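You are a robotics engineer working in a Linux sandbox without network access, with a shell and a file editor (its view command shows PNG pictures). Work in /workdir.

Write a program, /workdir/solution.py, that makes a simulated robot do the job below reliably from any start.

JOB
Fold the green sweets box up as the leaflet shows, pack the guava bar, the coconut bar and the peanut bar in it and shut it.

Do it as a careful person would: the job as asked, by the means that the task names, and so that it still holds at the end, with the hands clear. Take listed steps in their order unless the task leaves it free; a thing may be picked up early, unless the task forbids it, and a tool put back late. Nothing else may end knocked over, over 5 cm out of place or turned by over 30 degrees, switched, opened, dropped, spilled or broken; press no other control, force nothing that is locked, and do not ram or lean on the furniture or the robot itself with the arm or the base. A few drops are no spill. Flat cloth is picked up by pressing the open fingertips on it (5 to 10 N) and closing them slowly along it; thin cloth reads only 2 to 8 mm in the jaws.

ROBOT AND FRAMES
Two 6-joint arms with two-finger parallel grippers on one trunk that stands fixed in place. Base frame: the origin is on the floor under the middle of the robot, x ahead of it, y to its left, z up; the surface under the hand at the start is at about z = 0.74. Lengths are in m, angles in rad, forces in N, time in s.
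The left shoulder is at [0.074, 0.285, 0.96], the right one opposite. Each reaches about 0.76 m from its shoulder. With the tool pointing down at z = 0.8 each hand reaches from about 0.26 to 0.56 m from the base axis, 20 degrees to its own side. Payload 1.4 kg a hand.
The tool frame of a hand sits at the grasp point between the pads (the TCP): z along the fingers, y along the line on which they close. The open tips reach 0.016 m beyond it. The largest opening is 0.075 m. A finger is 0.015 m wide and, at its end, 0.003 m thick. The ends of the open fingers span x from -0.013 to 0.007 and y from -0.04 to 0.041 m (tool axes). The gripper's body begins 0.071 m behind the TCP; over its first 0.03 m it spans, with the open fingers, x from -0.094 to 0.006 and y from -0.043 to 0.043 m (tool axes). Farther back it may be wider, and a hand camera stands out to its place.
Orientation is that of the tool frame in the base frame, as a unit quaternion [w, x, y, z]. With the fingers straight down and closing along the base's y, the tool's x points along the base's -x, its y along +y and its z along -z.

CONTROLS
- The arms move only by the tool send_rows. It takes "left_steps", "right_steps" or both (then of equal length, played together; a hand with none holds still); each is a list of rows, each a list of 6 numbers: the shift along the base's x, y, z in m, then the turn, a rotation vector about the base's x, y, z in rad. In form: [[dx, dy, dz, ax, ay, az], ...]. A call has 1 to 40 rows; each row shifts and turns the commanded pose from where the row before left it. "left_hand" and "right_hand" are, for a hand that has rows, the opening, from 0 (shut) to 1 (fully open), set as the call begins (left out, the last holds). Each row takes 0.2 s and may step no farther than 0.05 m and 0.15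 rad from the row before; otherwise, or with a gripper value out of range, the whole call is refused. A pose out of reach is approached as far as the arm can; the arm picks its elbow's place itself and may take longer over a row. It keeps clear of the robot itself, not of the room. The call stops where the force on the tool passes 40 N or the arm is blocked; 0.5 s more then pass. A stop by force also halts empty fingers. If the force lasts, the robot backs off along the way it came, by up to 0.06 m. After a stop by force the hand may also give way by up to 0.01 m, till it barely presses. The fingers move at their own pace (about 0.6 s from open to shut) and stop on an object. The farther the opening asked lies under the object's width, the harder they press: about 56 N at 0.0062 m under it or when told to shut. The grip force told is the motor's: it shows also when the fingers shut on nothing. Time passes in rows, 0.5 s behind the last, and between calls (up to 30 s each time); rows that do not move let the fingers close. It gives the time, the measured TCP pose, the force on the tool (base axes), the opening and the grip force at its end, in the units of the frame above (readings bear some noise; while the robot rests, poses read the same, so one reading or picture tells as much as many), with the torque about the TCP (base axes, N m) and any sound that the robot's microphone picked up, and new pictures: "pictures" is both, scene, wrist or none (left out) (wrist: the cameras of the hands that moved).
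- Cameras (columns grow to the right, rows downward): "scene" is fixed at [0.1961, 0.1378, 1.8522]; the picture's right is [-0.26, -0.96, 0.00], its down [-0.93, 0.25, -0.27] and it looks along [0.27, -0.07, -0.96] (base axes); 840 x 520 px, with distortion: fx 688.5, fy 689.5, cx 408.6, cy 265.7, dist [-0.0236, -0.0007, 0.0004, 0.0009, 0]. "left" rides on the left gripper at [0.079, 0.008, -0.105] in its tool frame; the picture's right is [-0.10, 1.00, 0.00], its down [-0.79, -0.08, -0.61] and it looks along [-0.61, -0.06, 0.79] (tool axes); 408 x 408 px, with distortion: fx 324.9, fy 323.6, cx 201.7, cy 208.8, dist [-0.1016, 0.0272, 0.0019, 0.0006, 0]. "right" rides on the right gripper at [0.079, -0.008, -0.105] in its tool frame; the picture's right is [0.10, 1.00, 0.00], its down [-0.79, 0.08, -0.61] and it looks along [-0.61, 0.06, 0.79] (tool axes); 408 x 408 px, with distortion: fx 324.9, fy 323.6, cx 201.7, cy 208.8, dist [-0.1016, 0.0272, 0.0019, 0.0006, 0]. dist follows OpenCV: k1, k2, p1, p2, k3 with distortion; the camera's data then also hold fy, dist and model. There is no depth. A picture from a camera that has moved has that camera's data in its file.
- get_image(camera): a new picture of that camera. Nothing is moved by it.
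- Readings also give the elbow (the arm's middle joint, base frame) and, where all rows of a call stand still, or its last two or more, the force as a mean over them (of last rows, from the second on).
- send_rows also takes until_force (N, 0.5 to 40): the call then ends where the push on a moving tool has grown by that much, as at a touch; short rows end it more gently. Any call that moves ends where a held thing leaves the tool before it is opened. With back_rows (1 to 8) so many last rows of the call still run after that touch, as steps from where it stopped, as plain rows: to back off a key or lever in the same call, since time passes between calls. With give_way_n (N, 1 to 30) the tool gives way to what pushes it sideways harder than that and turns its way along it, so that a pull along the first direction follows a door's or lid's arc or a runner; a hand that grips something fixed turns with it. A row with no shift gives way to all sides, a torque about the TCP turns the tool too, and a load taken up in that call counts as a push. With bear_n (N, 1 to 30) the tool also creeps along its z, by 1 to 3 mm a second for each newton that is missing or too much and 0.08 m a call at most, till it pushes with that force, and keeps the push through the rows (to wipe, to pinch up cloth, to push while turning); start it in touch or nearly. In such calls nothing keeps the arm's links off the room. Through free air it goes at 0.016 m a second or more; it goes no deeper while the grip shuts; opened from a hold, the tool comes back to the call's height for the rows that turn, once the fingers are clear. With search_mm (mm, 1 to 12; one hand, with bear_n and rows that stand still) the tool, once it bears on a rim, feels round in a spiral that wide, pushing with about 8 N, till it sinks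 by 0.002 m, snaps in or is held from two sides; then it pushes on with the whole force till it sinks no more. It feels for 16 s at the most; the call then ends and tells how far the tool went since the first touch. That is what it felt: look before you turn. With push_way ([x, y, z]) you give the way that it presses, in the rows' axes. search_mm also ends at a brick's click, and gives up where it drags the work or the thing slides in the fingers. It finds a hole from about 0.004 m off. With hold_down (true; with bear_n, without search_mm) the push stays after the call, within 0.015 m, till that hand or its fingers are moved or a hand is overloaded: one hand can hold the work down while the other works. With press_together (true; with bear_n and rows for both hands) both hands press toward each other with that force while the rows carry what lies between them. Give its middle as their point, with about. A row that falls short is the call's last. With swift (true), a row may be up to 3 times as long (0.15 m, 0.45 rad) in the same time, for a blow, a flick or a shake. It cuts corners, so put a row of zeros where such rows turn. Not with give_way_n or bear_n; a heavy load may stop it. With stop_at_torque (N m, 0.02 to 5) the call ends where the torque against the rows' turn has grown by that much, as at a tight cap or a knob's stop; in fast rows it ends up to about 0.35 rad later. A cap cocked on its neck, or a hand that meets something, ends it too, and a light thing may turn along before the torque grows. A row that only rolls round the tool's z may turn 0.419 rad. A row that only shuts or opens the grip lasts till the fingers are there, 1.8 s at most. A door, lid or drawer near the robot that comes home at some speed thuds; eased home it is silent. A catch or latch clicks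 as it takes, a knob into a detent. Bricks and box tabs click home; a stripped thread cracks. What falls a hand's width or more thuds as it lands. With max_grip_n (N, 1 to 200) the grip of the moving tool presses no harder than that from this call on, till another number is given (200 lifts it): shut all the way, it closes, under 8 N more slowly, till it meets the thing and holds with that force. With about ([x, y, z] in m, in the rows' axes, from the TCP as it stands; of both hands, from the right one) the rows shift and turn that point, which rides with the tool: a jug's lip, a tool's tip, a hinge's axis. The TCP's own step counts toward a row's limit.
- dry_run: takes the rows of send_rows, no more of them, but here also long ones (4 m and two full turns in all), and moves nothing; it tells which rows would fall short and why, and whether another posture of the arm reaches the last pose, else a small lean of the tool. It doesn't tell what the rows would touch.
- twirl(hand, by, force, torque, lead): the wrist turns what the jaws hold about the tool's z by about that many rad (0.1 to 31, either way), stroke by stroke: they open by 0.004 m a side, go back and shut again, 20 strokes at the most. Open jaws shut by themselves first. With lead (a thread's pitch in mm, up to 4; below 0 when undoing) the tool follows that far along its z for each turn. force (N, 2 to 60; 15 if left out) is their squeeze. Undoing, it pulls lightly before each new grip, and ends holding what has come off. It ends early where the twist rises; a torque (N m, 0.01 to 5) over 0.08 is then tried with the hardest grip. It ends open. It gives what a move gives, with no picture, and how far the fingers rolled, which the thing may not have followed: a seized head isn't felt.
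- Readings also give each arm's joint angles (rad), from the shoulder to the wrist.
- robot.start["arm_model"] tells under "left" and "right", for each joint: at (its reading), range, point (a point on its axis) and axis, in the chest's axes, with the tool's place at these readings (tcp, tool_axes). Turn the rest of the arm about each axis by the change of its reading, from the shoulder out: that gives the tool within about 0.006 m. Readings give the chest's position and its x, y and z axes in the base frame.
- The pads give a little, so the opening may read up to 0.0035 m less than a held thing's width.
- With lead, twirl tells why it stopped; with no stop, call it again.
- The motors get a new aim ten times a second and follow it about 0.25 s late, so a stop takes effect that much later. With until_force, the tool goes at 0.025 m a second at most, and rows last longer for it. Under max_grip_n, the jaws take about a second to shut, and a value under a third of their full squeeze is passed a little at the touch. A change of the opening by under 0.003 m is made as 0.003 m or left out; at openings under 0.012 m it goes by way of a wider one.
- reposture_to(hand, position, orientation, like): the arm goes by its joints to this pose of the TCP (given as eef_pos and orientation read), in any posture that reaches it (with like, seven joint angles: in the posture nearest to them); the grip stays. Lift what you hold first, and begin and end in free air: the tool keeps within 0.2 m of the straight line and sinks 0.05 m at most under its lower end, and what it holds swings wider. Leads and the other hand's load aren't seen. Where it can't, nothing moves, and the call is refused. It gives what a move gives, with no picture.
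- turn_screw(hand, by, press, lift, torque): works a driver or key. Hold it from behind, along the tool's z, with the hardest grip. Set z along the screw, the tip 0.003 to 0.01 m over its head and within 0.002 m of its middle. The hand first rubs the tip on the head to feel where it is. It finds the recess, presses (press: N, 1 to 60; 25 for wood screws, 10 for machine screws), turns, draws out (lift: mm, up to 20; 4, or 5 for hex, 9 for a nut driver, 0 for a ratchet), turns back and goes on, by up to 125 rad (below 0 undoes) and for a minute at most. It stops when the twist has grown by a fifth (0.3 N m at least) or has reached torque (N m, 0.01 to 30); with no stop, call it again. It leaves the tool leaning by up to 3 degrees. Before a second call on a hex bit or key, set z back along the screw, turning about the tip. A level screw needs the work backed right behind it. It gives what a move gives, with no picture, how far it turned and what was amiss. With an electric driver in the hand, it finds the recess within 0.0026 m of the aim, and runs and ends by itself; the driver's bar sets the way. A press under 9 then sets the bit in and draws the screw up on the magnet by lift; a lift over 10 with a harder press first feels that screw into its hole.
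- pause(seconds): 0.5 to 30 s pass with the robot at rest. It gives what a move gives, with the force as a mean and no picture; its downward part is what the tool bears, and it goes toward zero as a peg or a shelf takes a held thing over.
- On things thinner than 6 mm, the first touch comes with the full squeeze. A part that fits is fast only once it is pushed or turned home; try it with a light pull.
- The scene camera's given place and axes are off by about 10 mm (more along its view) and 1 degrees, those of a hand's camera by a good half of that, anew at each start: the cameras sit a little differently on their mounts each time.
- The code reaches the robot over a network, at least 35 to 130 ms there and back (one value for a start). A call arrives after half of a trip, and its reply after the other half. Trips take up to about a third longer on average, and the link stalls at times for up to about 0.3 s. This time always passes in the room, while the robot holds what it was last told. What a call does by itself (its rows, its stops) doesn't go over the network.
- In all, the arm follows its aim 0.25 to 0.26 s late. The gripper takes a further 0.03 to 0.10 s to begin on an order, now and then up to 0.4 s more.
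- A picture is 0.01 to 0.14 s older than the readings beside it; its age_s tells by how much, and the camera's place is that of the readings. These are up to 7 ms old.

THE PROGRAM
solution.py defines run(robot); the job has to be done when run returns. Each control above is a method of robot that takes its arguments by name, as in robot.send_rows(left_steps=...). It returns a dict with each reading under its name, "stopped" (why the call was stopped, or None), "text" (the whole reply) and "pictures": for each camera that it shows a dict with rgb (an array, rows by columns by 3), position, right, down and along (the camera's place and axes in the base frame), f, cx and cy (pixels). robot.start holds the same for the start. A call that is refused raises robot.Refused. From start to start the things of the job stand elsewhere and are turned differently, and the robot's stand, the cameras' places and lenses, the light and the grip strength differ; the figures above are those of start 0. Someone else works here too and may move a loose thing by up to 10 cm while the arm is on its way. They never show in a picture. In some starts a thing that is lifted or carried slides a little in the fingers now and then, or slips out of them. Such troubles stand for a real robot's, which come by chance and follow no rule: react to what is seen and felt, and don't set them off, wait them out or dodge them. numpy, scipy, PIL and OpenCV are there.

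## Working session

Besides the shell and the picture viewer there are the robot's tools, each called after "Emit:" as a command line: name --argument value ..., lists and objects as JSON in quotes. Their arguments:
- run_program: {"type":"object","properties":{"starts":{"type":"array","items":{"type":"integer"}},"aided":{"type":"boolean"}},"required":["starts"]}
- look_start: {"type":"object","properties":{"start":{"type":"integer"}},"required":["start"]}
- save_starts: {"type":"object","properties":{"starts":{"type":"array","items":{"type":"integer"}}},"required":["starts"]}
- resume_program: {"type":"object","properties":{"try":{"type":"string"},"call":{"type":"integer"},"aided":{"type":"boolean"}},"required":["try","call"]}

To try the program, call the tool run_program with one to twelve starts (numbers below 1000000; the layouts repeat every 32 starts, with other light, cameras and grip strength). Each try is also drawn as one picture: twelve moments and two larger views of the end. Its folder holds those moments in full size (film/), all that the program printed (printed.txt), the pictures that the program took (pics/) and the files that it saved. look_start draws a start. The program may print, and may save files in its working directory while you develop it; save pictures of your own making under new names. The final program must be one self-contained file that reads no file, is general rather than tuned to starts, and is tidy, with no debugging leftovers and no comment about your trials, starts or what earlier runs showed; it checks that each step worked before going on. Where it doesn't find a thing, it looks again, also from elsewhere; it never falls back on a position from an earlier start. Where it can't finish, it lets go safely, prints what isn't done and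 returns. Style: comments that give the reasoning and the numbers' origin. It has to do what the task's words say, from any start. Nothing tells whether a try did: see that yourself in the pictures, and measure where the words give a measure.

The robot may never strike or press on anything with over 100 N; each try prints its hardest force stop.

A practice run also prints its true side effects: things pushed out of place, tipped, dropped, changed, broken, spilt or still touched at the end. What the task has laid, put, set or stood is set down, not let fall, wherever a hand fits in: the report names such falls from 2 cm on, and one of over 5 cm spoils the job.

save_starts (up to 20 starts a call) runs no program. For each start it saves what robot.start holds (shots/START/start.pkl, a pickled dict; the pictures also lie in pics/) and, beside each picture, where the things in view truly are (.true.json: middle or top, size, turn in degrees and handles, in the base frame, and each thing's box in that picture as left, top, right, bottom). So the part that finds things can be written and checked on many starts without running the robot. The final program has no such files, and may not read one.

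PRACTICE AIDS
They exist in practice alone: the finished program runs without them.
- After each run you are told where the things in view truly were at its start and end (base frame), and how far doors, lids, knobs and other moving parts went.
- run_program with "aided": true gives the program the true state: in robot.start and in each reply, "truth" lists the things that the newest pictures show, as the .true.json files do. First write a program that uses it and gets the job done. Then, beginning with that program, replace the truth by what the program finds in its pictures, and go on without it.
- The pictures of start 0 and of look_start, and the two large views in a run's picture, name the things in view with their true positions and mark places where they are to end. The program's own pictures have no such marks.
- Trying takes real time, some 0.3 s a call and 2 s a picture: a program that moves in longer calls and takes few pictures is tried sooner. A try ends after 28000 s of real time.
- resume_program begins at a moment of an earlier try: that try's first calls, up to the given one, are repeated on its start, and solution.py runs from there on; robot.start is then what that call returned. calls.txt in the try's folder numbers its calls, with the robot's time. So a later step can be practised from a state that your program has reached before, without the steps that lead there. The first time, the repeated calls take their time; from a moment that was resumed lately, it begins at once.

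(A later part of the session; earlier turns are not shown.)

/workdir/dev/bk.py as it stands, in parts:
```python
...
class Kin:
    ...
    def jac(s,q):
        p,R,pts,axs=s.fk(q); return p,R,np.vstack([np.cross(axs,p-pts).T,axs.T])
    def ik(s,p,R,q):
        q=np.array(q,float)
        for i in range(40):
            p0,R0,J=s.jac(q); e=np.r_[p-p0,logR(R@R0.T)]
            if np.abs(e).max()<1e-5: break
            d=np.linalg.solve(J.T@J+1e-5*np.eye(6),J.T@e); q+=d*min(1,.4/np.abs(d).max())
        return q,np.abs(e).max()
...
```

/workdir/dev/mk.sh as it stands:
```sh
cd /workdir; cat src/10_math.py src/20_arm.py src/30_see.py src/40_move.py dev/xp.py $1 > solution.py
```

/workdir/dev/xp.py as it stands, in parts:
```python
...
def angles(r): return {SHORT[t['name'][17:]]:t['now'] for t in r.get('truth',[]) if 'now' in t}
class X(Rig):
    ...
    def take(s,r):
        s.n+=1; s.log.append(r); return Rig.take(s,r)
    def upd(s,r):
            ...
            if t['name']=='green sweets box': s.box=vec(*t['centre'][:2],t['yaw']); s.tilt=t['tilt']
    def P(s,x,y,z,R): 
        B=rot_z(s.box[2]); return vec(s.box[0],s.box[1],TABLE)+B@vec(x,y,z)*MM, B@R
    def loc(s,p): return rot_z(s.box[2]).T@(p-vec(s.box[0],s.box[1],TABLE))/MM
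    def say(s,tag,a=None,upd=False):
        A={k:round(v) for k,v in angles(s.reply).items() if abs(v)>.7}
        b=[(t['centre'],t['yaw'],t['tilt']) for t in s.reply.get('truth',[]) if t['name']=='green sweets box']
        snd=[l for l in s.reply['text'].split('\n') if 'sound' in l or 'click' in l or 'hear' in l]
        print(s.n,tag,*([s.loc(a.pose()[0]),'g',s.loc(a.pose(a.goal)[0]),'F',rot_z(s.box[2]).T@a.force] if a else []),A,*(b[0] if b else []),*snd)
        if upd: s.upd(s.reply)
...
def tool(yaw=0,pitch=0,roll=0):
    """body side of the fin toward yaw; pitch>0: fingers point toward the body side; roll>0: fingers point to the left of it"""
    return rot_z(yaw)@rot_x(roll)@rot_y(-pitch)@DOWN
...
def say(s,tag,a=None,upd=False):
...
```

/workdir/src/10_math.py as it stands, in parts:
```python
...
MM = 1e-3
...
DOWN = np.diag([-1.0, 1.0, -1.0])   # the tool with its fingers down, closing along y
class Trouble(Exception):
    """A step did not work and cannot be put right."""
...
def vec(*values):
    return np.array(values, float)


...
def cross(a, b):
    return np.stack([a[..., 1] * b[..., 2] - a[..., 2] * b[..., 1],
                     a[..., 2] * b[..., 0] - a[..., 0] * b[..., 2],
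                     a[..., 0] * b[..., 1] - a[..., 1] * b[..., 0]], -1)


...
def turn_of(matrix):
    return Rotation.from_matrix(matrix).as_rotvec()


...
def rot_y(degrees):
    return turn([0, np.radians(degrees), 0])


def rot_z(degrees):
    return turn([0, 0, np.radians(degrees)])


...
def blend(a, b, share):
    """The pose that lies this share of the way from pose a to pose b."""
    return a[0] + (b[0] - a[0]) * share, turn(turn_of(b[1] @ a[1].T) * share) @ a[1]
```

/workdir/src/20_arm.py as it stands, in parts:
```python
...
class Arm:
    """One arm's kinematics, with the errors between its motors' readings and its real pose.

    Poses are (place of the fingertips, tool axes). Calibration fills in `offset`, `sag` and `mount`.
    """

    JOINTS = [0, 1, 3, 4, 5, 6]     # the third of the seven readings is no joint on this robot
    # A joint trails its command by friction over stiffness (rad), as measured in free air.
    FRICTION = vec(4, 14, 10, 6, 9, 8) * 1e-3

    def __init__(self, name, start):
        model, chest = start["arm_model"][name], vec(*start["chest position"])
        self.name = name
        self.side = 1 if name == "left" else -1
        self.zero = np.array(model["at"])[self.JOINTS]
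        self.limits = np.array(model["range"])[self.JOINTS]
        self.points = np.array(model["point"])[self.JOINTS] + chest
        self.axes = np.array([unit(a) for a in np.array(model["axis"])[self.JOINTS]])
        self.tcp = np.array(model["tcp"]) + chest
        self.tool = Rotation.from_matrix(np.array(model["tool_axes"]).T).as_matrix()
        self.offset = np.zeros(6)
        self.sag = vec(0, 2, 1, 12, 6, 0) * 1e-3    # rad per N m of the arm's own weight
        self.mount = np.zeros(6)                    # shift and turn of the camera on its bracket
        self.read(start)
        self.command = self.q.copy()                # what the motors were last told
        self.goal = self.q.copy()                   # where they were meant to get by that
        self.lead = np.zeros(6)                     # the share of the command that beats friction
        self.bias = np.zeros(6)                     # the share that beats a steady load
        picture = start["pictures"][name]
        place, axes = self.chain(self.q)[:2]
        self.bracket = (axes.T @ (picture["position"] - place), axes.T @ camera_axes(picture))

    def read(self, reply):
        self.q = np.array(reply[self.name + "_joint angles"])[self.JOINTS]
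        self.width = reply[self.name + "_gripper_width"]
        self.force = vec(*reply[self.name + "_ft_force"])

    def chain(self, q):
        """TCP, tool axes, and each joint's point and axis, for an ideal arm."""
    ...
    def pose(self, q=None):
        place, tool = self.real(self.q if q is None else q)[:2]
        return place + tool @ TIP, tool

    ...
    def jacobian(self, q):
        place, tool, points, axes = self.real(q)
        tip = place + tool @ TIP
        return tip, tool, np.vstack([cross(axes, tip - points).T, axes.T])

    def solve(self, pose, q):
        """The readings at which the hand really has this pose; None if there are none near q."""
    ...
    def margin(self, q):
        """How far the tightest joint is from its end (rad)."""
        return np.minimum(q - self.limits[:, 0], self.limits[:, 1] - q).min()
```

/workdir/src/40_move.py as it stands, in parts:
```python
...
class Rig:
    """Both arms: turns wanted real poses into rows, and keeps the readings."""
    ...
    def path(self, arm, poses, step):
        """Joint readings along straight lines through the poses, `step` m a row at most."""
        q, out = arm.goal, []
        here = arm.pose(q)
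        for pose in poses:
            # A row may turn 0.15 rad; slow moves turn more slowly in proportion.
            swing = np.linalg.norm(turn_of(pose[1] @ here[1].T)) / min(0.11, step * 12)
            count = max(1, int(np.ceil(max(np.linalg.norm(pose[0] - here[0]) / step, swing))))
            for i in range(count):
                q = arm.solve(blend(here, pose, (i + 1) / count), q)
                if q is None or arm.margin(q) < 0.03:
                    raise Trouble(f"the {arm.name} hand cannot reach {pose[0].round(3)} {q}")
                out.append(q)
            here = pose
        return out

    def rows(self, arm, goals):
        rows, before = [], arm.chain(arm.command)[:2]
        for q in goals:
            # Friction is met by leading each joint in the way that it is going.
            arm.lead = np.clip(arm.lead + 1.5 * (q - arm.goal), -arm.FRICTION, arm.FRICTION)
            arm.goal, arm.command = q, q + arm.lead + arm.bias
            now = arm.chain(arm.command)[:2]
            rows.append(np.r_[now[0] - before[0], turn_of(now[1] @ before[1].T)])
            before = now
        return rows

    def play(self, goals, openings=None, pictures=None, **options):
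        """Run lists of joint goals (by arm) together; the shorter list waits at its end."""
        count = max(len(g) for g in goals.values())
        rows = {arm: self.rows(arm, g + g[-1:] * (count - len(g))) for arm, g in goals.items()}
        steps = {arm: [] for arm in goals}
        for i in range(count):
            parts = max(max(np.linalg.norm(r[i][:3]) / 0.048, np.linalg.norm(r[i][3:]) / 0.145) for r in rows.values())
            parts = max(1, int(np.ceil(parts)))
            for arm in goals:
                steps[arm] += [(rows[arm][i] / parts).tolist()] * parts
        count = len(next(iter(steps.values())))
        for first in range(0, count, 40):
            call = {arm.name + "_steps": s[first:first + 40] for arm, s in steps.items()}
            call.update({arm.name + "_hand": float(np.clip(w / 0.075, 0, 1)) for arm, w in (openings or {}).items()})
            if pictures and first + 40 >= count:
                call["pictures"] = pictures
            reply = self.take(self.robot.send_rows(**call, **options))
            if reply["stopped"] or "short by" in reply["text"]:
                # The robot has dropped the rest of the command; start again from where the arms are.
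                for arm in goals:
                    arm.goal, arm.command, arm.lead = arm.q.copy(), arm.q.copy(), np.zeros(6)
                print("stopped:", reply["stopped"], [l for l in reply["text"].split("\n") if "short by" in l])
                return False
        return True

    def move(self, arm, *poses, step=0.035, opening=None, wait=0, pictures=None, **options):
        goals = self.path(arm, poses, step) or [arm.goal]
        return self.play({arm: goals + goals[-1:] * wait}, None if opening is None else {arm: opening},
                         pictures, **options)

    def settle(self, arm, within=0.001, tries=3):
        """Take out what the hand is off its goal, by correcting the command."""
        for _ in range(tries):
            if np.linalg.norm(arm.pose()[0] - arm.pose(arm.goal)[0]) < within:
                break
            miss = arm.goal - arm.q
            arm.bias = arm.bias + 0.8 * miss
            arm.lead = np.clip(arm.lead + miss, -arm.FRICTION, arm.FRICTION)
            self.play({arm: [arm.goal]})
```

Emit:
run_program --starts '[17]' --aided true

```text
start 17: the program ran to its end; ended at 65 s after 26 calls; force stops 0; side effects: db box is still touched; picture: runs/008_start17/film.png
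truly, at the start (base frame, m): green sweets box middle [0.395, -0.019, 0.741], turned -77.0 degrees; guava bar middle [0.415, 0.344, 0.748], turned -132.0 degrees; green sweets box inside top [0.399, -0.018, 0.743], turned -77.0 degrees; coconut bar middle [0.385, -0.31, 0.748], turned 76.0 degrees; peanut bar middle [0.527, 0.275, 0.748], turned -89.0 degrees; green sweets box front wall middle [0.31, -0.039, 0.741], turned to 0.0 degrees (shut 90.0, open 0.0); green sweets box right front ear middle [0.335, -0.141, 0.741], turned to -0.0 degrees (shut 90.0, open 0.0); green sweets box left front ear middle [0.287, 0.063, 0.741], turned to -0.0 degrees (shut 90.0, open 0.0); green sweets box right outer wall middle [0.421, -0.131, 0.741], turned to -0.0 degrees (shut 90.0, open 0.0); green sweets box right wall top middle [0.429, -0.165, 0.741], turned to 0.0 degrees (shut 90.0, open 0.0); green sweets box left outer wall middle [0.369, 0.093, 0.741], turned to -0.0 degrees (shut 90.0, open 0.0); green sweets box right inner wall middle [0.437, -0.199, 0.741], turned to 0.0 degrees (shut 90.0, open 0.0); green sweets box left wall top middle [0.361, 0.127, 0.741], turned to 0.0 degrees (shut 90.0, open 0.0); green sweets box back wall middle [0.481, 0.001, 0.741], turned to -0.0 degrees (shut 90.0, open 0.0); green sweets box right back ear middle [0.503, -0.102, 0.741], turned to 0.0 degrees (shut 90.0, open 0.0); green sweets box left inner wall middle [0.354, 0.16, 0.741], turned to 0.0 degrees (shut 90.0, open 0.0)
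truly, at the end (base frame, m): green sweets box middle [0.396, -0.02, 0.741], turned -77.0 degrees; guava bar middle [0.415, 0.344, 0.748], turned -132.0 degrees; green sweets box inside top [0.4, -0.019, 0.743], turned -77.0 degrees; coconut bar middle [0.385, -0.31, 0.748], turned 76.0 degrees; peanut bar middle [0.527, 0.275, 0.748], turned -89.0 degrees; green sweets box left outer wall middle [0.369, 0.092, 0.741], turned to 0.0 degrees (shut 90.0, open 0.0); green sweets box left back ear middle [0.456, 0.103, 0.742], turned to 0.0 degrees (shut 90.0, open 0.0); green sweets box right front ear middle [0.336, -0.142, 0.742], turned to -0.0 degrees (shut 90.0, open 0.0); green sweets box left wall top middle [0.361, 0.126, 0.742], turned to -0.0 degrees (shut 90.0, open 0.0); green sweets box back wall middle [0.482, 0.001, 0.741], turned to 0.0 degrees (shut 90.0, open 0.0); green sweets box front wall middle [0.311, -0.04, 0.742], turned to 0.0 degrees (shut 90.0, open 0.0); green sweets box left inner wall middle [0.353, 0.159, 0.742], turned to -0.0 degrees (shut 90.0, open 0.0); green sweets box right outer wall middle [0.423, -0.131, 0.742], turned to -0.0 degrees (shut 90.0, open 0.0); green sweets box left front ear middle [0.287, 0.062, 0.742], turned to 0.0 degrees (shut 90.0, open 0.0); green sweets box left lid wing middle [0.544, 0.114, 0.741], turned to 0.0 degrees (shut 90.0, open 0.0); green sweets box right wall top middle [0.431, -0.165, 0.742], turned to -0.0 degrees (shut 90.0, open 0.0)
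truly, parts that move: green sweets box front wall turns from 90 (shut) to 0 (open) degrees: 0 at the start, 0 to 0 on the way, 0 at the end; green sweets box right front ear turns from 90 (shut) to 0 (open) degrees: -0 at the start, -0 to -0 on the way, -0 at the end; green sweets box left front ear turns from 90 (shut) to 0 (open) degrees: -0 at the start, -0 to -0 on the way, 0 at the end; green sweets box right outer wall turns from 90 (shut) to 0 (open) degrees: -0 at the start, -0 to -0 on the way, -0 at the end; green sweets box right wall top turns from 90 (shut) to 0 (open) degrees: 0 at the start, 0 to 0 on the way, -0 at the end; green sweets box left outer wall turns from 90 (shut) to 0 (open) degrees: -0 at the start, -0 to -0 on the way, 0 at the end; green sweets box right inner wall turns from 90 (shut) to 0 (open) degrees: 0 at the start, 0 to 0 on the way, -0 at the end; green sweets box left wall top turns from 90 (shut) to 0 (open) degrees: 0 at the start, 0 to 0 on the way, -0 at the end
7 touch 72,-130,0 g 72,-128,-4 F -0,-0,6  
8 pre 74,-119,0 g 72,-104,-1 F 1,-5,3  
9 p 69,-107,9 g 72,-105,8 F -1,1,-1  
10 p 68,-103,15 g 72,-103,16 F 0,0,-1  
11 p 69,-100,22 g 72,-99,23 F -1,0,-2  
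12 p 70,-93,32 g 72,-92,33 F -1,1,-1  
13 push 70,-84,36 g 72,-85,35 F 0,-4,1  
14 back 70,-123,35 g 72,-120,35 F -1,2,-0  
15 push 71,-71,35 g 72,-70,35 F 1,-2,0  
16 back 71,-122,34 g 72,-120,35 F -1,2,-0  
17 push 71,-55,35 g 72,-55,35 F 1,-2,0  
18 back 71,-122,35 g 72,-120,35 F -1,2,-0  
19 push 71,-40,41 g 72,-40,40 F 1,-3,1  
20 back 73,-102,40 g 72,-100,40 F -1,2,-0  
stopped: None ['right hand out of reach, approached as far as the arm can: row 12 (row 12: the arm would meet the other arm; short by 0.005 m and 0.0 rad)']
21 push 72,-36,41 g 72,-36,41 F 2,-4,2  
22 back 74,-100,36 g 72,-100,40 F -1,2,-1  
stopped: None ['right hand out of reach, approached as far as the arm can: row 12 (row 12: the arm would meet the other arm; short by 0.006 m and 0.0 rad)']
23 push 74,-36,37 g 74,-36,37 F 1,-2,0  
24 back 75,-101,38 g 72,-100,40 F -2,2,-1  
26 later
```

```bash
cd /workdir; cat > dev/e3.py <<'E'
def exp(x):
    L,R=x.left,x.right
    x.move(L,x.P(-150,0,220,tool(60,10)),opening=0); x.move(R,x.P(230,0,100,tool(90,0)),opening=0)
    H=tool(90,0,-25)
    x.move(L,x.P(-20,0,30,H)); x.move(L,x.P(-20,0,-22,H),step=.008)
    H=tool(90,0,5)
    x.move(R,x.P(224,0,30,H)); x.move(R,x.P(224,0,-4,H),step=.005)
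    x.move(R,x.P(218,0,-1,H),x.P(200,0,-1,H),step=.004); x.say('pre',R)
    for p in ((200,0,10),(199,0,22),(194,0,40),(185,0,58),(172,0,72)):
        x.move(R,x.P(*p,H),step=.003,pictures='wrist'); x.say('p',R)
    x.move(R,x.P(235,0,72,H),step=.01,pictures='wrist'); x.say('off',R)
    H=tool(90,0,45)
    x.move(R,x.P(235,0,5,H),step=.02)
    for p in ((190,0,5),(160,0,10),(130,0,15),(110,0,25)):
        x.move(R,x.P(*p,H),step=.006,pictures='wrist'); x.say('p',R)
    x.move(R,x.P(200,0,25,H),step=.01,pictures='wrist'); x.say('off',R)
    H=tool(90,0,20)
    for X in (90,75,60,45):
        x.move(R,x.P(120,0,45,H),x.P(X,0,45,H),step=.008,pictures='wrist'); x.say('push',R)
        x.move(R,x.P(160,0,45,H),step=.01,pictures='wrist'); x.say('back',R)
    x.take(x.robot.pause(seconds=10)); x.move(R,pictures='both'); x.say('later')
E
sh dev/mk.sh dev/e3.py
```

```text
(no output)
```

Emit:
run_program --starts '[17]' --aided true

```text
start 17: the program ran to its end; ended at 74 s after 29 calls; force stops 0; side effects: db box is still touched; picture: runs/009_start17/film.png
truly, at the start (base frame, m): green sweets box middle [0.395, -0.019, 0.741], turned -77.0 degrees; guava bar middle [0.415, 0.344, 0.748], turned -132.0 degrees; green sweets box inside top [0.399, -0.018, 0.743], turned -77.0 degrees; coconut bar middle [0.385, -0.31, 0.748], turned 76.0 degrees; peanut bar middle [0.527, 0.275, 0.748], turned -89.0 degrees; green sweets box front wall middle [0.31, -0.039, 0.741], turned to 0.0 degrees (shut 90.0, open 0.0); green sweets box right front ear middle [0.335, -0.141, 0.741], turned to -0.0 degrees (shut 90.0, open 0.0); green sweets box left front ear middle [0.287, 0.063, 0.741], turned to -0.0 degrees (shut 90.0, open 0.0); green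 sweets box right outer wall middle [0.421, -0.131, 0.741], turned to -0.0 degrees (shut 90.0, open 0.0); green sweets box right wall top middle [0.429, -0.165, 0.741], turned to 0.0 degrees (shut 90.0, open 0.0); green sweets box left outer wall middle [0.369, 0.093, 0.741], turned to -0.0 degrees (shut 90.0, open 0.0); green sweets box right inner wall middle [0.437, -0.199, 0.741], turned to 0.0 degrees (shut 90.0, open 0.0); green sweets box left wall top middle [0.361, 0.127, 0.741], turned to 0.0 degrees (shut 90.0, open 0.0); green sweets box back wall middle [0.481, 0.001, 0.741], turned to -0.0 degrees (shut 90.0, open 0.0); green sweets box right back ear middle [0.503, -0.102, 0.741], turned to 0.0 degrees (shut 90.0, open 0.0); green sweets box left inner wall middle [0.354, 0.16, 0.741], turned to 0.0 degrees (shut 90.0, open 0.0)
truly, at the end (base frame, m): green sweets box middle [0.4, -0.025, 0.741], turned -77.0 degrees; guava bar middle [0.415, 0.344, 0.748], turned -132.0 degrees; green sweets box inside top [0.404, -0.024, 0.743], turned -77.0 degrees; coconut bar middle [0.385, -0.31, 0.748], turned 76.0 degrees; peanut bar middle [0.527, 0.275, 0.748], turned -89.0 degrees; green sweets box right wall top middle [0.435, -0.171, 0.742], turned to -0.3 degrees (shut 90.0, open 0.0); green sweets box right inner wall middle [0.443, -0.204, 0.742], turned to -0.1 degrees (shut 90.0, open 0.0); green sweets box right outer wall middle [0.427, -0.137, 0.742], turned to 0.2 degrees (shut 90.0, open 0.0); green sweets box left outer wall middle [0.374, 0.087, 0.742], turned to 0.5 degrees (shut 90.0, open 0.0); green sweets box front wall middle [0.315, -0.045, 0.742], turned to 0.1 degrees (shut 90.0, open 0.0); green sweets box back wall middle [0.486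, -0.004, 0.741], turned to 0.0 degrees (shut 90.0, open 0.0); green sweets box right front ear middle [0.34, -0.147, 0.742], turned to 0.0 degrees (shut 90.0, open 0.0); green sweets box left front ear middle [0.292, 0.057, 0.742], turned to 0.0 degrees (shut 90.0, open 0.0); green sweets box left back ear middle [0.46, 0.097, 0.742], turned to 0.0 degrees (shut 90.0, open 0.0); green sweets box right back ear middle [0.509, -0.107, 0.742], turned to 0.0 degrees (shut 90.0, open 0.0); green sweets box left inner wall middle [0.358, 0.154, 0.742], turned to -0.0 degrees (shut 90.0, open 0.0)
truly, parts that move: green sweets box front wall turns from 90 (shut) to 0 (open) degrees: 0 at the start, 0 to 0.1 on the way, 0.1 at the end; green sweets box right front ear turns from 90 (shut) to 0 (open) degrees: -0 at the start, -0 to -0 on the way, 0 at the end; green sweets box left front ear turns from 90 (shut) to 0 (open) degrees: -0 at the start, -0 to -0 on the way, 0 at the end; green sweets box right outer wall turns from 90 (shut) to 0 (open) degrees: -0 at the start, -0 to 0.2 on the way, 0.2 at the end; green sweets box right wall top turns from 90 (shut) to 0 (open) degrees: 0 at the start, -0.3 to 0 on the way, -0.3 at the end; green sweets box left outer wall turns from 90 (shut) to 0 (open) degrees: -0 at the start, -0 to 0.6 on the way, 0.5 at the end; green sweets box right inner wall turns from 90 (shut) to 0 (open) degrees: 0 at the start, -0.1 to 0 on the way, -0.1 at the end; green sweets box left wall top turns from 90 (shut) to 0 (open) degrees: 0 at the start, 0 to 0 on the way, -0 at the end
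7 pre 210,-0,2 g 200,-0,-1 F 2,2,2  BOX 9 2 -0 y0 t0
8 p 200,-3,9 g 200,-0,10 F 0,1,-1  BOX 9 2 -0 y0 t0
9 p 198,-1,20 g 199,-0,22 F -0,0,-2  BOX 9 2 -0 y0 t0
10 p 194,1,38 g 194,-0,40 F 0,1,-0  BOX 9 2 -0 y0 t0
11 p 185,-1,56 g 185,-0,58 F -0,-0,-1  BOX 9 2 -0 y0 t0
12 p 172,0,70 g 172,-0,72 F -0,-1,-1  BOX 9 2 -0 y0 t0
13 off 236,3,74 g 235,-0,72 F -1,-1,-1  BOX 9 2 -0 y0 t0
15 p 222,-1,2 g 190,-0,5 F 11,1,3  BOX 8 2 -0 y0 t0
16 p 159,-3,7 g 160,-0,10 F 1,3,-1  BOX 5 4 -0 y0 t0
17 p 130,-3,11 g 130,-0,15 F 1,3,-1  BOX 5 4 -0 y0 t0
18 p 111,-3,22 g 110,-0,25 F 1,2,-0  BOX 5 4 -0 y0 t0
19 off 200,0,24 g 200,-0,25 F -1,-2,-0  BOX 5 4 -0 y0 t0
20 push 90,-5,43 g 90,-0,45 F 0,-2,-1  BOX 6 4 -0 y0 t0
21 back 161,-0,45 g 160,-0,45 F -1,-3,1  BOX 6 4 -0 y0 t0
22 push 75,-0,48 g 75,-0,45 F 1,-2,-0  BOX 6 4 -0 y0 t0
23 back 161,2,48 g 160,-0,45 F -0,-2,-0  BOX 6 4 -0 y0 t0
24 push 59,3,49 g 60,-0,45 F 0,-0,0  BOX 6 4 -0 y0 t0
25 back 163,1,48 g 160,-0,45 F -1,-3,0  BOX 6 4 -0 y0 t0
26 push 46,-0,46 g 45,-0,45 F -0,-3,1  BOX 6 4 -0 y0 t0
27 back 161,1,47 g 160,-0,45 F -0,-2,1  BOX 7 4 -0 y0 t0
29 later  BOX 7 4 -0 y0 t0
```

```bash
cd /workdir; cat > dev/st0.py <<'E'
from bk import *
T=[];D=[]
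for s in (17,30,15):
    L=pickle.load(open(f'runs/004_start{s}/log.pkl','rb')); h='left'; K=Kin(L[0]['arm_model'][h]); t=[];d=[]
    for i in range(19,27):
        r=L[i]; q=np.array(r[h+'_joint angles'])[K.J]; qc,e=K.ik(*r['cmd'][h],q); J=K.jac(q)[2]
        t.append(J.T@np.r_[r[h+'_ft_force'],r[h+'_moment']]); d.append(q-qc)
    t=np.array(t);d=np.array(d); T+=list(t-t.mean(0)); D+=list(d-d.mean(0))
T=np.array(T);D=np.array(D)
print((T*D).sum(0)/(D*D).sum(0),[round(np.corrcoef(T[:,j],D[:,j])[0,1],2) for j in range(6)])
for run,h,a,b in (('005_start17','left',9,12),('009_start17','right',13,15)):
    L=pickle.load(open(f'runs/{run}/log.pkl','rb')); 
    for i in range(a-1,b): r=L[i]; print(r[h+'_joint angles'],r[h+'_ft_force'],r[h+'_moment'])
E
python3 dev/st0.py
```

```text
[ 21.9226  -8.9117  52.3537 -50.4441  -0.2876  -1.9362] [np.float64(0.41), np.float64(-0.46), np.float64(0.74), np.float64(-0.62), np.float64(-0.05), np.float64(-0.23)]
[0.635, 0.934, 0.0, 1.356, 0.866, 1.569, 0.829] [-0.1, -0.1, 0.7] [0.01, -0.01, 0.01]
[0.635, 0.935, 0.0, 1.356, 0.86, 1.569, 0.829] [-0.4, -0.1, 3.3] [0.01, 0.01, 0.02]
[0.635, 0.935, 0.0, 1.356, 0.86, 1.569, 0.831] [-0.8, 0.4, 6.0] [0.1, 0.03, 0.01]
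[0.634, 0.937, 0.0, 1.356, 0.86, 1.567, 0.829] [-1.9, 2.2, 7.5] [0.05, 0.01, 0.0]
[0.098, 0.759, 0.0, 1.386, 1.033, 1.461, -0.11] [-1.0, 0.3, -0.8] [-0.02, -0.02, -0.04]
[-0.147, 1.201, 0.0, 1.08, 1.244, 0.822, -0.485] [-4.1, 1.4, 0.8] [-0.09, -0.01, -0.02]
[-0.105, 1.098, 0.0, 1.253, 1.075, 0.867, -0.38] [3.1, -10.9, 3.5] [-0.01, -0.01, 0.07]
```

```bash
cd /workdir; python3 - <<'E'
s=open('dev/xp.py').read()
s=s.replace("s.n+=1; s.log.append(r); return Rig.take(s,r)","s.n+=1; r['cmd']={a.name:a.command.copy() for a in s.arms}; r['goal']={a.name:a.goal.copy() for a in s.arms}; s.log.append(r); return Rig.take(s,r)")
open('dev/xp.py','w').write(s)
E
cat > dev/e4.py <<'E'
def exp(x):
    L,R=x.left,x.right; rng=np.random.default_rng(0)
    x.move(L,(vec(.36,.25,.95),tool(-30,15)),opening=0); x.move(R,(vec(.36,-.25,.95),tool(30,15)),opening=0)
    # arm-arm limits
    D=[]; t0=time.time()
    while len(D)<260:
        c=vec(rng.uniform(.3,.46),rng.uniform(-.06,.06),rng.uniform(.76,.84)); P={}
        for a in x.arms:
            Rr=rot_z(-a.side*rng.uniform(-10,110))@rot_y(-rng.uniform(-5,50))@rot_z(rng.uniform(-110,110))@DOWN
            P[a]=(c+rng.normal(size=3)*[.04,.02,.025]-a.side*vec(0,.02,0),Rr)
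        try:
            G={}
            for a in x.arms:
                far=(P[a][0]+a.side*vec(0,.16,0),P[a][1]); q=x.path(a,[far],.05)[-1]; G[a]=[q]
                for k in range(1,33):
                    q=a.solve(blend(far,P[a],k/32),q)
                    if q is None or a.margin(q)<.05: raise Trouble()
                    G[a].append(q)
        except Trouble: continue
        call={}
        for a in x.arms:
            ps=[a.chain(q)[:2] for q in [a.command]+G[a]]
            call[a.name+'_steps']=[np.r_[n[0]-b[0],turn_of(n[1]@b[1].T)].tolist() for b,n in zip(ps,ps[1:])]
        try: r=x.robot.dry_run(**call)
        except x.robot.Refused as e: print(e); continue
        D.append(({a.name:G[a] for a in x.arms},r['text']))
        if len(D)<3: print(r['text'][:300],time.time()-t0)
    pickle.dump(D,open('dry.pkl','wb'))
    for H in (tool(30,0),tool(60,30),tool(0,0,35)):
        p=vec(.3,-.25,.74)
        x.move(R,(p+[0,0,.05],H)); x.move(R,(p,H),step=.006)
        K=vec(80,80,80,40,10,10); J=R.jacobian(R.q)[2]; b0=R.bias.copy()
        for i in range(12):
            F=np.r_[rng.normal(size=2)*2.5*(i>0),-rng.uniform(8,18),rng.normal(size=3)*.15*(i>0)]
            R.bias=b0+J.T@F/K; x.play({R:[R.goal]*2}); x.log[-1]['press']=F
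        R.bias=b0; x.move(R,(p+[0,0,.05],H))
E
sh dev/mk.sh dev/e4.py
```

```text
(no output)
```

Emit:
run_program --starts '[17]'

```text
start 17: the program ran to its end; ended at 202 s after 307 calls; force stops 0; side effects: none; picture: runs/010_start17/film.png
truly, at the start (base frame, m): green sweets box middle [0.395, -0.019, 0.741], turned -77.0 degrees; guava bar middle [0.415, 0.344, 0.748], turned -132.0 degrees; green sweets box inside top [0.399, -0.018, 0.743], turned -77.0 degrees; coconut bar middle [0.385, -0.31, 0.748], turned 76.0 degrees; peanut bar middle [0.527, 0.275, 0.748], turned -89.0 degrees; green sweets box front wall middle [0.31, -0.039, 0.741], turned to 0.0 degrees (shut 90.0, open 0.0); green sweets box right front ear middle [0.335, -0.141, 0.741], turned to -0.0 degrees (shut 90.0, open 0.0); green sweets box left front ear middle [0.287, 0.063, 0.741], turned to -0.0 degrees (shut 90.0, open 0.0); green sweets box right outer wall middle [0.421, -0.131, 0.741], turned to -0.0 degrees (shut 90.0, open 0.0); green sweets box right wall top middle [0.429, -0.165, 0.741], turned to 0.0 degrees (shut 90.0, open 0.0); green sweets box left outer wall middle [0.369, 0.093, 0.741], turned to -0.0 degrees (shut 90.0, open 0.0); green sweets box right inner wall middle [0.437, -0.199, 0.741], turned to 0.0 degrees (shut 90.0, open 0.0); green sweets box left wall top middle [0.361, 0.127, 0.741], turned to 0.0 degrees (shut 90.0, open 0.0); green sweets box back wall middle [0.481, 0.001, 0.741], turned to -0.0 degrees (shut 90.0, open 0.0); green sweets box right back ear middle [0.503, -0.102, 0.741], turned to 0.0 degrees (shut 90.0, open 0.0); green sweets box left inner wall middle [0.354, 0.16, 0.741], turned to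 0.0 degrees (shut 90.0, open 0.0)
truly, at the end (base frame, m): green sweets box middle [0.395, -0.019, 0.741], turned -77.0 degrees; guava bar middle [0.415, 0.344, 0.748], turned -132.0 degrees; green sweets box inside top [0.399, -0.018, 0.743], turned -77.0 degrees; coconut bar middle [0.385, -0.31, 0.748], turned 76.0 degrees; peanut bar middle [0.527, 0.275, 0.748], turned -89.0 degrees; green sweets box right front ear middle [0.335, -0.141, 0.741], turned to -0.0 degrees (shut 90.0, open 0.0); green sweets box right inner wall middle [0.437, -0.199, 0.741], turned to 0.0 degrees (shut 90.0, open 0.0); green sweets box right wall top middle [0.429, -0.165, 0.741], turned to 0.0 degrees (shut 90.0, open 0.0); green sweets box right outer wall middle [0.421, -0.131, 0.741], turned to -0.0 degrees (shut 90.0, open 0.0); green sweets box front wall middle [0.31, -0.039, 0.741], turned to 0.0 degrees (shut 90.0, open 0.0); green sweets box left inner wall middle [0.354, 0.16, 0.741], turned to 0.0 degrees (shut 90.0, open 0.0); green sweets box left wall top middle [0.361, 0.127, 0.741], turned to 0.0 degrees (shut 90.0, open 0.0); green sweets box right back ear middle [0.503, -0.102, 0.741], turned to 0.0 degrees (shut 90.0, open 0.0); green sweets box left outer wall middle [0.369, 0.093, 0.741], turned to -0.0 degrees (shut 90.0, open 0.0); green sweets box left back ear middle [0.456, 0.103, 0.741], turned to 0.0 degrees (shut 90.0, open 0.0); green sweets box left front ear middle [0.287, 0.063, 0.741], turned to -0.0 degrees (shut 90.0, open 0.0)
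truly, parts that move: green sweets box front wall turns from 90 (shut) to 0 (open) degrees: 0 at the start, 0 to 0 on the way, 0 at the end; green sweets box right front ear turns from 90 (shut) to 0 (open) degrees: -0 at the start, -0 to -0 on the way, -0 at the end; green sweets box left front ear turns from 90 (shut) to 0 (open) degrees: -0 at the start, -0 to -0 on the way, -0 at the end; green sweets box right outer wall turns from 90 (shut) to 0 (open) degrees: -0 at the start, -0 to -0 on the way, -0 at the end; green sweets box right wall top turns from 90 (shut) to 0 (open) degrees: 0 at the start, 0 to 0 on the way, 0 at the end; green sweets box left outer wall turns from 90 (shut) to 0 (open) degrees: -0 at the start, -0 to -0 on the way, -0 at the end; green sweets box right inner wall turns from 90 (shut) to 0 (open) degrees: 0 at the start, 0 to 0 on the way, 0 at the end; green sweets box left wall top turns from 90 (shut) to 0 (open) degrees: 0 at the start, 0 to 0 on the way, 0 at the end
left hand would fall short: row 26 (row 26: the arm would meet the other arm; short by 0.005 m and 0.0 rad; another posture of the arm reaches the last pose) 1.6565971374511719
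every row is in reach 2.7050609588623047
```

```bash
cd /workdir; cat > dev/ld.py <<'E'
import pickle,time,sys,re,glob
exec(''.join(open(f'/workdir/src/{n}.py').read() for n in ('10_math','20_arm','30_see')))
np.set_printoptions(suppress=True,precision=2,linewidth=200)
def start(s): return pickle.load(open(f'/workdir/shots/{s}/start.pkl','rb'))
E
cat > dev/st1.py <<'E'
from ld import *
L=[r for r in pickle.load(open('runs/010_start17/log.pkl','rb')) if 'press' in r]; a=Arm('right',start(17))
T=[];D=[]
for k,r in enumerate(L):
    a.read(r); p,R,pts,ax=a.chain(a.q); J=np.vstack([cross(ax,p-pts).T,ax.T])
    T.append(J.T@np.r_[a.force,r['right_moment']]); D.append(a.q-r['cmd']['right'])
    if k%12<6: print(r['press'][:3].round(0),a.force,(a.pose()[0]*1e3).round(1))
T=np.array(T);D=np.array(D)
for j in range(6): print(j,np.polyfit(D[:,j],T[:,j],1),np.corrcoef(D[:,j],T[:,j])[0,1].round(2),D[:,j].std())
D=pickle.load(open('runs/010_start17/dry.pkl','rb'))
import collections
print(collections.Counter(re.sub(r'[\d.]+','',t)[:110] for g,t in D))
E
python3 dev/st1.py
```

```text
[  0.   0. -10.] [ 1.5  0.2 11.4] [ 283.2 -250.4  736.4]
[ -3.  -2. -17.] [ 2.7  2.3 20.3] [ 280.5 -252.7  735.7]
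[  2.   1. -10.] [ 0.1 -1.8  9.3] [ 283.4 -249.6  736.3]
[  2.   3. -13.] [ 0.4 -1.5 11.8] [ 283.  -249.8  736.4]
[ -3.   3. -12.] [ 3.2 -2.6 16.3] [ 282.7 -249.5  736.5]
[ -6.  -0. -15.] [ 4.2  0.6 20.9] [ 278.9 -251.4  735.6]
[  0.   0. -14.] [-6.4 -3.5 33.6] [ 281.  -249.5  735.7]
[  2.   1. -14.] [-6.2 -2.  29. ] [ 281.5 -249.6  736. ]
[ -0.   1. -12.] [-4.4 -4.3 29.3] [ 281.5 -249.1  736.2]
[-3. -3. -9.] [-3.1 -1.2 30.4] [ 280.5 -250.6  735.6]
[  1.  -0. -17.] [-5.3 -5.  32.9] [ 281.3 -249.1  736. ]
[  1.  -4. -16.] [-6.   0.9 30.7] [ 282.3 -251.5  735.8]
[ -0.   0. -14.] [ 1.9  0.9 12.5] [ 286.7 -247.1  739.6]
[  4.  -4. -11.] [-3.   6.4  5.9] [ 287.6 -247.8  739.5]
[-1. -2. -8.] [2.1 0.8 8.9] [ 287.2 -247.5  739.8]
[ -3.   1. -12.] [ 3.5 -0.8 11.7] [ 286.4 -246.8  740.2]
[  1.   4. -15.] [-1.1 -1.9 11.9] [ 287.1 -245.7  739.9]
[  4.   2. -13.] [ 1.  -1.6  7.8] [ 287.8 -246.1  739.7]
0 [68.7   0.17] 0.77 0.006130840778275635
1 [93.44  1.01] 0.93 0.014464263596841394
2 [71.18 -0.22] 0.95 0.01601087578795041
3 [12.77  0.1 ] 0.8 0.022273652089521125
4 [10.38 -0.03] 0.98 0.06413332209094241
5 [8.24 0.04] 0.86 0.014444875615132757
Counter({'every row is in reach': 183, 'left hand would fall short: row  (row : the arm would meet the other arm; short by  m and  rad; another postur': 43, 'right hand would fall short: row  (row : the arm would meet the other arm; short by  m and  rad; another postu': 19, 'left hand would fall short: row , , , , , , , , , , , , , , , , , , , , , , , , , , , , , , , ,  (row : the ar': 6, 'right hand would fall short: row , , , , , , , , , , , , , , , , , , , , , , , , , , , , , , , ,  (row : the a': 5, 'left hand would fall short: row , , ,  (row : the arm would meet the other arm; short by  m and  rad; another ': 1, "left hand would fall short: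 row , , , , ,  (row : the arm would meet the robot's body; short by  m and  rad; n": 1, "right hand would fall short: row , , , , , , , , , ,  (row : the arm would meet the robot's body; short by  m ": 1, 'right hand would fall short: row ,  (row : the arm would meet the other arm; short by  m and  rad; another pos': 1})
```

```bash
cd /workdir; python3 - <<'E'
s=open('src/20_arm.py').read()
s=s.replace('''    FRICTION = vec(4, 14, 10, 6, 9, 8) * 1e-3
''','''    FRICTION = vec(4, 14, 10, 6, 9, 8) * 1e-3
    STIFFNESS = vec(80, 80, 80, 10, 10, 10)     # N m per rad, from pressing on the table
''').replace('''        picture = start["pictures"][name]''','''        self.push = np.zeros(3)                     # the force that the fingertips are to exert
        picture = start["pictures"][name]''')
open('src/20_arm.py','w').write(s)
s=open('src/40_move.py').read()
s=s.replace('''        q, out = arm.goal, []
        here = arm.pose(q)
        for pose in poses:
''','''        q, push, out = arm.goal, arm.push, []
        here = arm.pose(q)
        for pose in poses:
            wanted = np.asarray(pose[2], float) if len(pose) > 2 else np.zeros(3)
''').replace('''step, swing))))''','''step, swing,
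                                           np.linalg.norm(wanted - push) / 4))))''').replace('''out.append(q)
            here = pose''','''out.append((q, push + (wanted - push) * (i + 1) / count))
            here, push = pose, wanted''').replace('''        for q in goals:''','''        for q, push in goals:''').replace('''arm.goal, arm.command = q, q + arm.lead + arm.bias''','''arm.goal, arm.push, arm.command = q, push, q + arm.lead + arm.bias
            if push.any():
                arm.command += arm.jacobian(q)[2][:3].T @ push / arm.STIFFNESS''').replace("or [arm.goal]","or [(arm.goal, arm.push)]").replace("{arm: [arm.goal]}","{arm: [(arm.goal, arm.push)]}").replace('''arm.q.copy(), np.zeros(6)
''','''arm.q.copy(), np.zeros(6)
                    arm.push = np.zeros(3)
''')
open('src/40_move.py','w').write(s)
s=open('dev/xp.py').read()
s=s.replace("def P(s,x,y,z,R): ","def P(s,x,y,z,R,F=(0,0,0)): ").replace("*MM, B@R","*MM, B@R, B@vec(*F)")
open('dev/xp.py','w').write(s)
E
cat > dev/e3.py <<'E'
def exp(x):
    L,R=x.left,x.right
    x.move(L,x.P(-150,0,220,tool(60,10)),opening=0); x.move(R,x.P(230,0,100,tool(90,0)),opening=0)
    H=tool(90,0,-25)
    x.move(L,x.P(-20,0,30,H)); x.move(L,x.P(-20,0,1,H),x.P(-20,0,1,H,(0,0,-10)),step=.006,pictures='wrist'); x.say('hold',L)
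    H=tool(90,0,5)
    x.move(R,x.P(224,0,30,H)); x.move(R,x.P(224,0,-2,H,(0,0,-1)),step=.005); x.say('touch',R)
    x.move(R,x.P(218,0,-1,H),x.P(217,0,-1,H,(-3,0,0)),step=.004); x.say('pre',R)
    for p in ((217,0,10),(214,0,22),(208,0,40),(198,0,58),(184,0,74)):
        x.move(R,x.P(*p,H,(-3,0,0)),step=.003,pictures='wrist'); x.say('p',R)
    x.move(R,x.P(235,0,72,H),step=.01,pictures='wrist'); x.say('off',R)
    if not max(angles(x.reply).values())>3: return
    H=tool(90,0,45)
    x.move(R,x.P(235,0,5,H),step=.02)
    for p in ((190,0,5),(160,0,10),(130,0,15),(110,0,25)):
        x.move(R,x.P(*p,H),step=.006,pictures='wrist'); x.say('p',R)
    x.move(R,x.P(200,0,25,H),step=.01,pictures='wrist'); x.say('off',R)
    H=tool(90,0,20)
    for X in (90,75,60,45):
        x.move(R,x.P(120,0,45,H),x.P(X,0,45,H),step=.008,pictures='wrist'); x.say('push',R)
        x.move(R,x.P(160,0,45,H),step=.01,pictures='wrist'); x.say('back',R)
    x.take(x.robot.pause(seconds=10)); x.move(R,pictures='both'); x.say('later')
E
sh dev/mk.sh dev/e3.py
```

```text
(no output)
```

Emit:
run_program --starts '[17]' --aided true

```text
start 17: the program ran to its end; ended at 26 s after 13 calls; force stops 0; side effects: db box is still touched; picture: runs/011_start17/film.png
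truly, at the start (base frame, m): green sweets box middle [0.395, -0.019, 0.741], turned -77.0 degrees; guava bar middle [0.415, 0.344, 0.748], turned -132.0 degrees; green sweets box inside top [0.399, -0.018, 0.743], turned -77.0 degrees; coconut bar middle [0.385, -0.31, 0.748], turned 76.0 degrees; peanut bar middle [0.527, 0.275, 0.748], turned -89.0 degrees; green sweets box front wall middle [0.31, -0.039, 0.741], turned to 0.0 degrees (shut 90.0, open 0.0); green sweets box right front ear middle [0.335, -0.141, 0.741], turned to -0.0 degrees (shut 90.0, open 0.0); green sweets box left front ear middle [0.287, 0.063, 0.741], turned to -0.0 degrees (shut 90.0, open 0.0); green sweets box right outer wall middle [0.421, -0.131, 0.741], turned to -0.0 degrees (shut 90.0, open 0.0); green sweets box right wall top middle [0.429, -0.165, 0.741], turned to 0.0 degrees (shut 90.0, open 0.0); green sweets box left outer wall middle [0.369, 0.093, 0.741], turned to -0.0 degrees (shut 90.0, open 0.0); green sweets box right inner wall middle [0.437, -0.199, 0.741], turned to 0.0 degrees (shut 90.0, open 0.0); green sweets box left wall top middle [0.361, 0.127, 0.741], turned to 0.0 degrees (shut 90.0, open 0.0); green sweets box back wall middle [0.481, 0.001, 0.741], turned to -0.0 degrees (shut 90.0, open 0.0); green sweets box right back ear middle [0.503, -0.102, 0.741], turned to 0.0 degrees (shut 90.0, open 0.0); green sweets box left inner wall middle [0.354, 0.16, 0.741], turned to 0.0 degrees (shut 90.0, open 0.0)
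truly, at the end (base frame, m): green sweets box middle [0.395, -0.019, 0.741], turned -77.0 degrees; guava bar middle [0.415, 0.344, 0.748], turned -132.0 degrees; green sweets box inside top [0.399, -0.018, 0.743], turned -77.0 degrees; coconut bar middle [0.385, -0.31, 0.748], turned 76.0 degrees; peanut bar middle [0.527, 0.275, 0.748], turned -89.0 degrees; green sweets box left outer wall middle [0.369, 0.093, 0.742], turned to 0.0 degrees (shut 90.0, open 0.0); green sweets box front wall middle [0.31, -0.039, 0.742], turned to 0.0 degrees (shut 90.0, open 0.0); green sweets box right inner wall middle [0.437, -0.199, 0.742], turned to -0.2 degrees (shut 90.0, open 0.0); green sweets box back wall middle [0.481, 0.001, 0.741], turned to 0.0 degrees (shut 90.0, open 0.0); green sweets box left front ear middle [0.287, 0.063, 0.742], turned to 0.0 degrees (shut 90.0, open 0.0); green sweets box right wall top middle [0.429, -0.165, 0.742], turned to -0.4 degrees (shut 90.0, open 0.0); green sweets box left back ear middle [0.456, 0.103, 0.741], turned to 0.0 degrees (shut 90.0, open 0.0); green sweets box right outer wall middle [0.421, -0.131, 0.742], turned to 0.3 degrees (shut 90.0, open 0.0); green sweets box left inner wall middle [0.354, 0.16, 0.742], turned to -0.0 degrees (shut 90.0, open 0.0); green sweets box right front ear middle [0.335, -0.141, 0.742], turned to 0.0 degrees (shut 90.0, open 0.0); green sweets box right back ear middle [0.503, -0.102, 0.742], turned to 0.0 degrees (shut 90.0, open 0.0)
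truly, parts that move: green sweets box front wall turns from 90 (shut) to 0 (open) degrees: 0 at the start, 0 to 0 on the way, 0 at the end; green sweets box right front ear turns from 90 (shut) to 0 (open) degrees: -0 at the start, -0 to -0 on the way, 0 at the end; green sweets box left front ear turns from 90 (shut) to 0 (open) degrees: -0 at the start, -0 to -0 on the way, 0 at the end; green sweets box right outer wall turns from 90 (shut) to 0 (open) degrees: -0 at the start, -0 to 8.3 on the way, 0.3 at the end; green sweets box right wall top turns from 90 (shut) to 0 (open) degrees: 0 at the start, -0.4 to 9.8 on the way, -0.4 at the end; green sweets box left outer wall turns from 90 (shut) to 0 (open) degrees: -0 at the start, -0 to -0 on the way, 0 at the end; green sweets box right inner wall turns from 90 (shut) to 0 (open) degrees: 0 at the start, -0.2 to 9.2 on the way, -0.2 at the end; green sweets box left wall top turns from 90 (shut) to 0 (open) degrees: 0 at the start, 0 to 0 on the way, -0 at the end
4 hold -21,-3,2 g -20,-0,1 F -3,0,14  
6 touch 225,-3,-1 g 224,-0,-2 F -1,-0,5  
7 pre 216,-2,-0 g 217,-0,-1 F 4,-0,2  
8 p 216,-3,9 g 217,-0,10 F 4,-1,-1 RO2 
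9 p 214,-2,23 g 214,-0,22 F 3,4,-2 RI4 RO6 RT5 
10 p 208,-3,39 g 208,-0,40 F 4,-1,-1 RI9 RO8 RT10 
11 p 184,-1,57 g 198,-0,58 F 1,3,-2  
12 p 169,-0,73 g 184,-0,74 F 0,1,-0  
13 off 233,1,71 g 235,-0,72 F -2,-4,-0
```

```bash
cd /workdir; cat >> dev/xp.py <<'E'
def both(s,l,r,step=.005,**k):
    g={s.left:s.path(s.left,l,step),s.right:s.path(s.right,r,step)}
    return s.play(g,**k)
X.both=both
E
cat > dev/e3.py <<'E'
def exp(x):
    L,R=x.left,x.right
    x.move(L,x.P(-150,0,220,tool(60,10)),opening=0); x.move(R,x.P(230,0,100,tool(90,0)),opening=0)
    HL=tool(90,0,-25)
    x.move(L,x.P(-20,0,30,HL)); x.move(L,x.P(-20,0,1,HL),x.P(-20,0,1,HL,(0,0,-14)),step=.006)
    H=tool(90,0,0)
    x.move(R,x.P(224,0,30,H)); x.move(R,x.P(224,0,-2,H,(0,0,-1)),step=.005)
    x.both([x.P(-20,0,1,HL,(3,0,-14))],[x.P(218,0,-1,H),x.P(217,0,-1,H,(-6,0,0))],step=.004); x.say('pre',R)
    for p,F in (((217,0,10),(-6,0,0)),((214,0,22),(-6,0,0)),((208,0,40),(-6,0,-1)),((203,0,50),(-6,0,-1)),((196,0,60),(-6,0,-2)),((184,0,74),(-5,0,-2)),((165,0,90),(-4,0,-2))):
        x.move(R,x.P(*p,H,F),step=.003,pictures='wrist'); x.say('p',R)
    x.both([x.P(-20,0,1,HL,(0,0,-14))],[x.P(235,0,90,H)],step=.01,pictures='wrist'); x.say('off',R)
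    if not max(angles(x.reply).values())>3: return
    H=tool(90,0,45)
    x.move(R,x.P(235,0,5,H),step=.02)
    for p in ((190,0,5),(160,0,10),(130,0,15),(110,0,25)):
        x.move(R,x.P(*p,H),step=.006,pictures='wrist'); x.say('p',R)
    x.move(R,x.P(200,0,25,H),step=.01,pictures='wrist'); x.say('off',R)
    H=tool(90,0,20)
    for X in (90,70,50,30):
        x.move(R,x.P(120,0,45,H),x.P(X,0,45,H),step=.008,pictures='wrist'); x.say('push',R)
        x.move(R,x.P(160,0,45,H),step=.01,pictures='wrist'); x.say('back',R)
    x.take(x.robot.pause(seconds=10)); x.move(R,pictures='both'); x.say('later')
E
sh dev/mk.sh dev/e3.py
```

```text
(no output)
```

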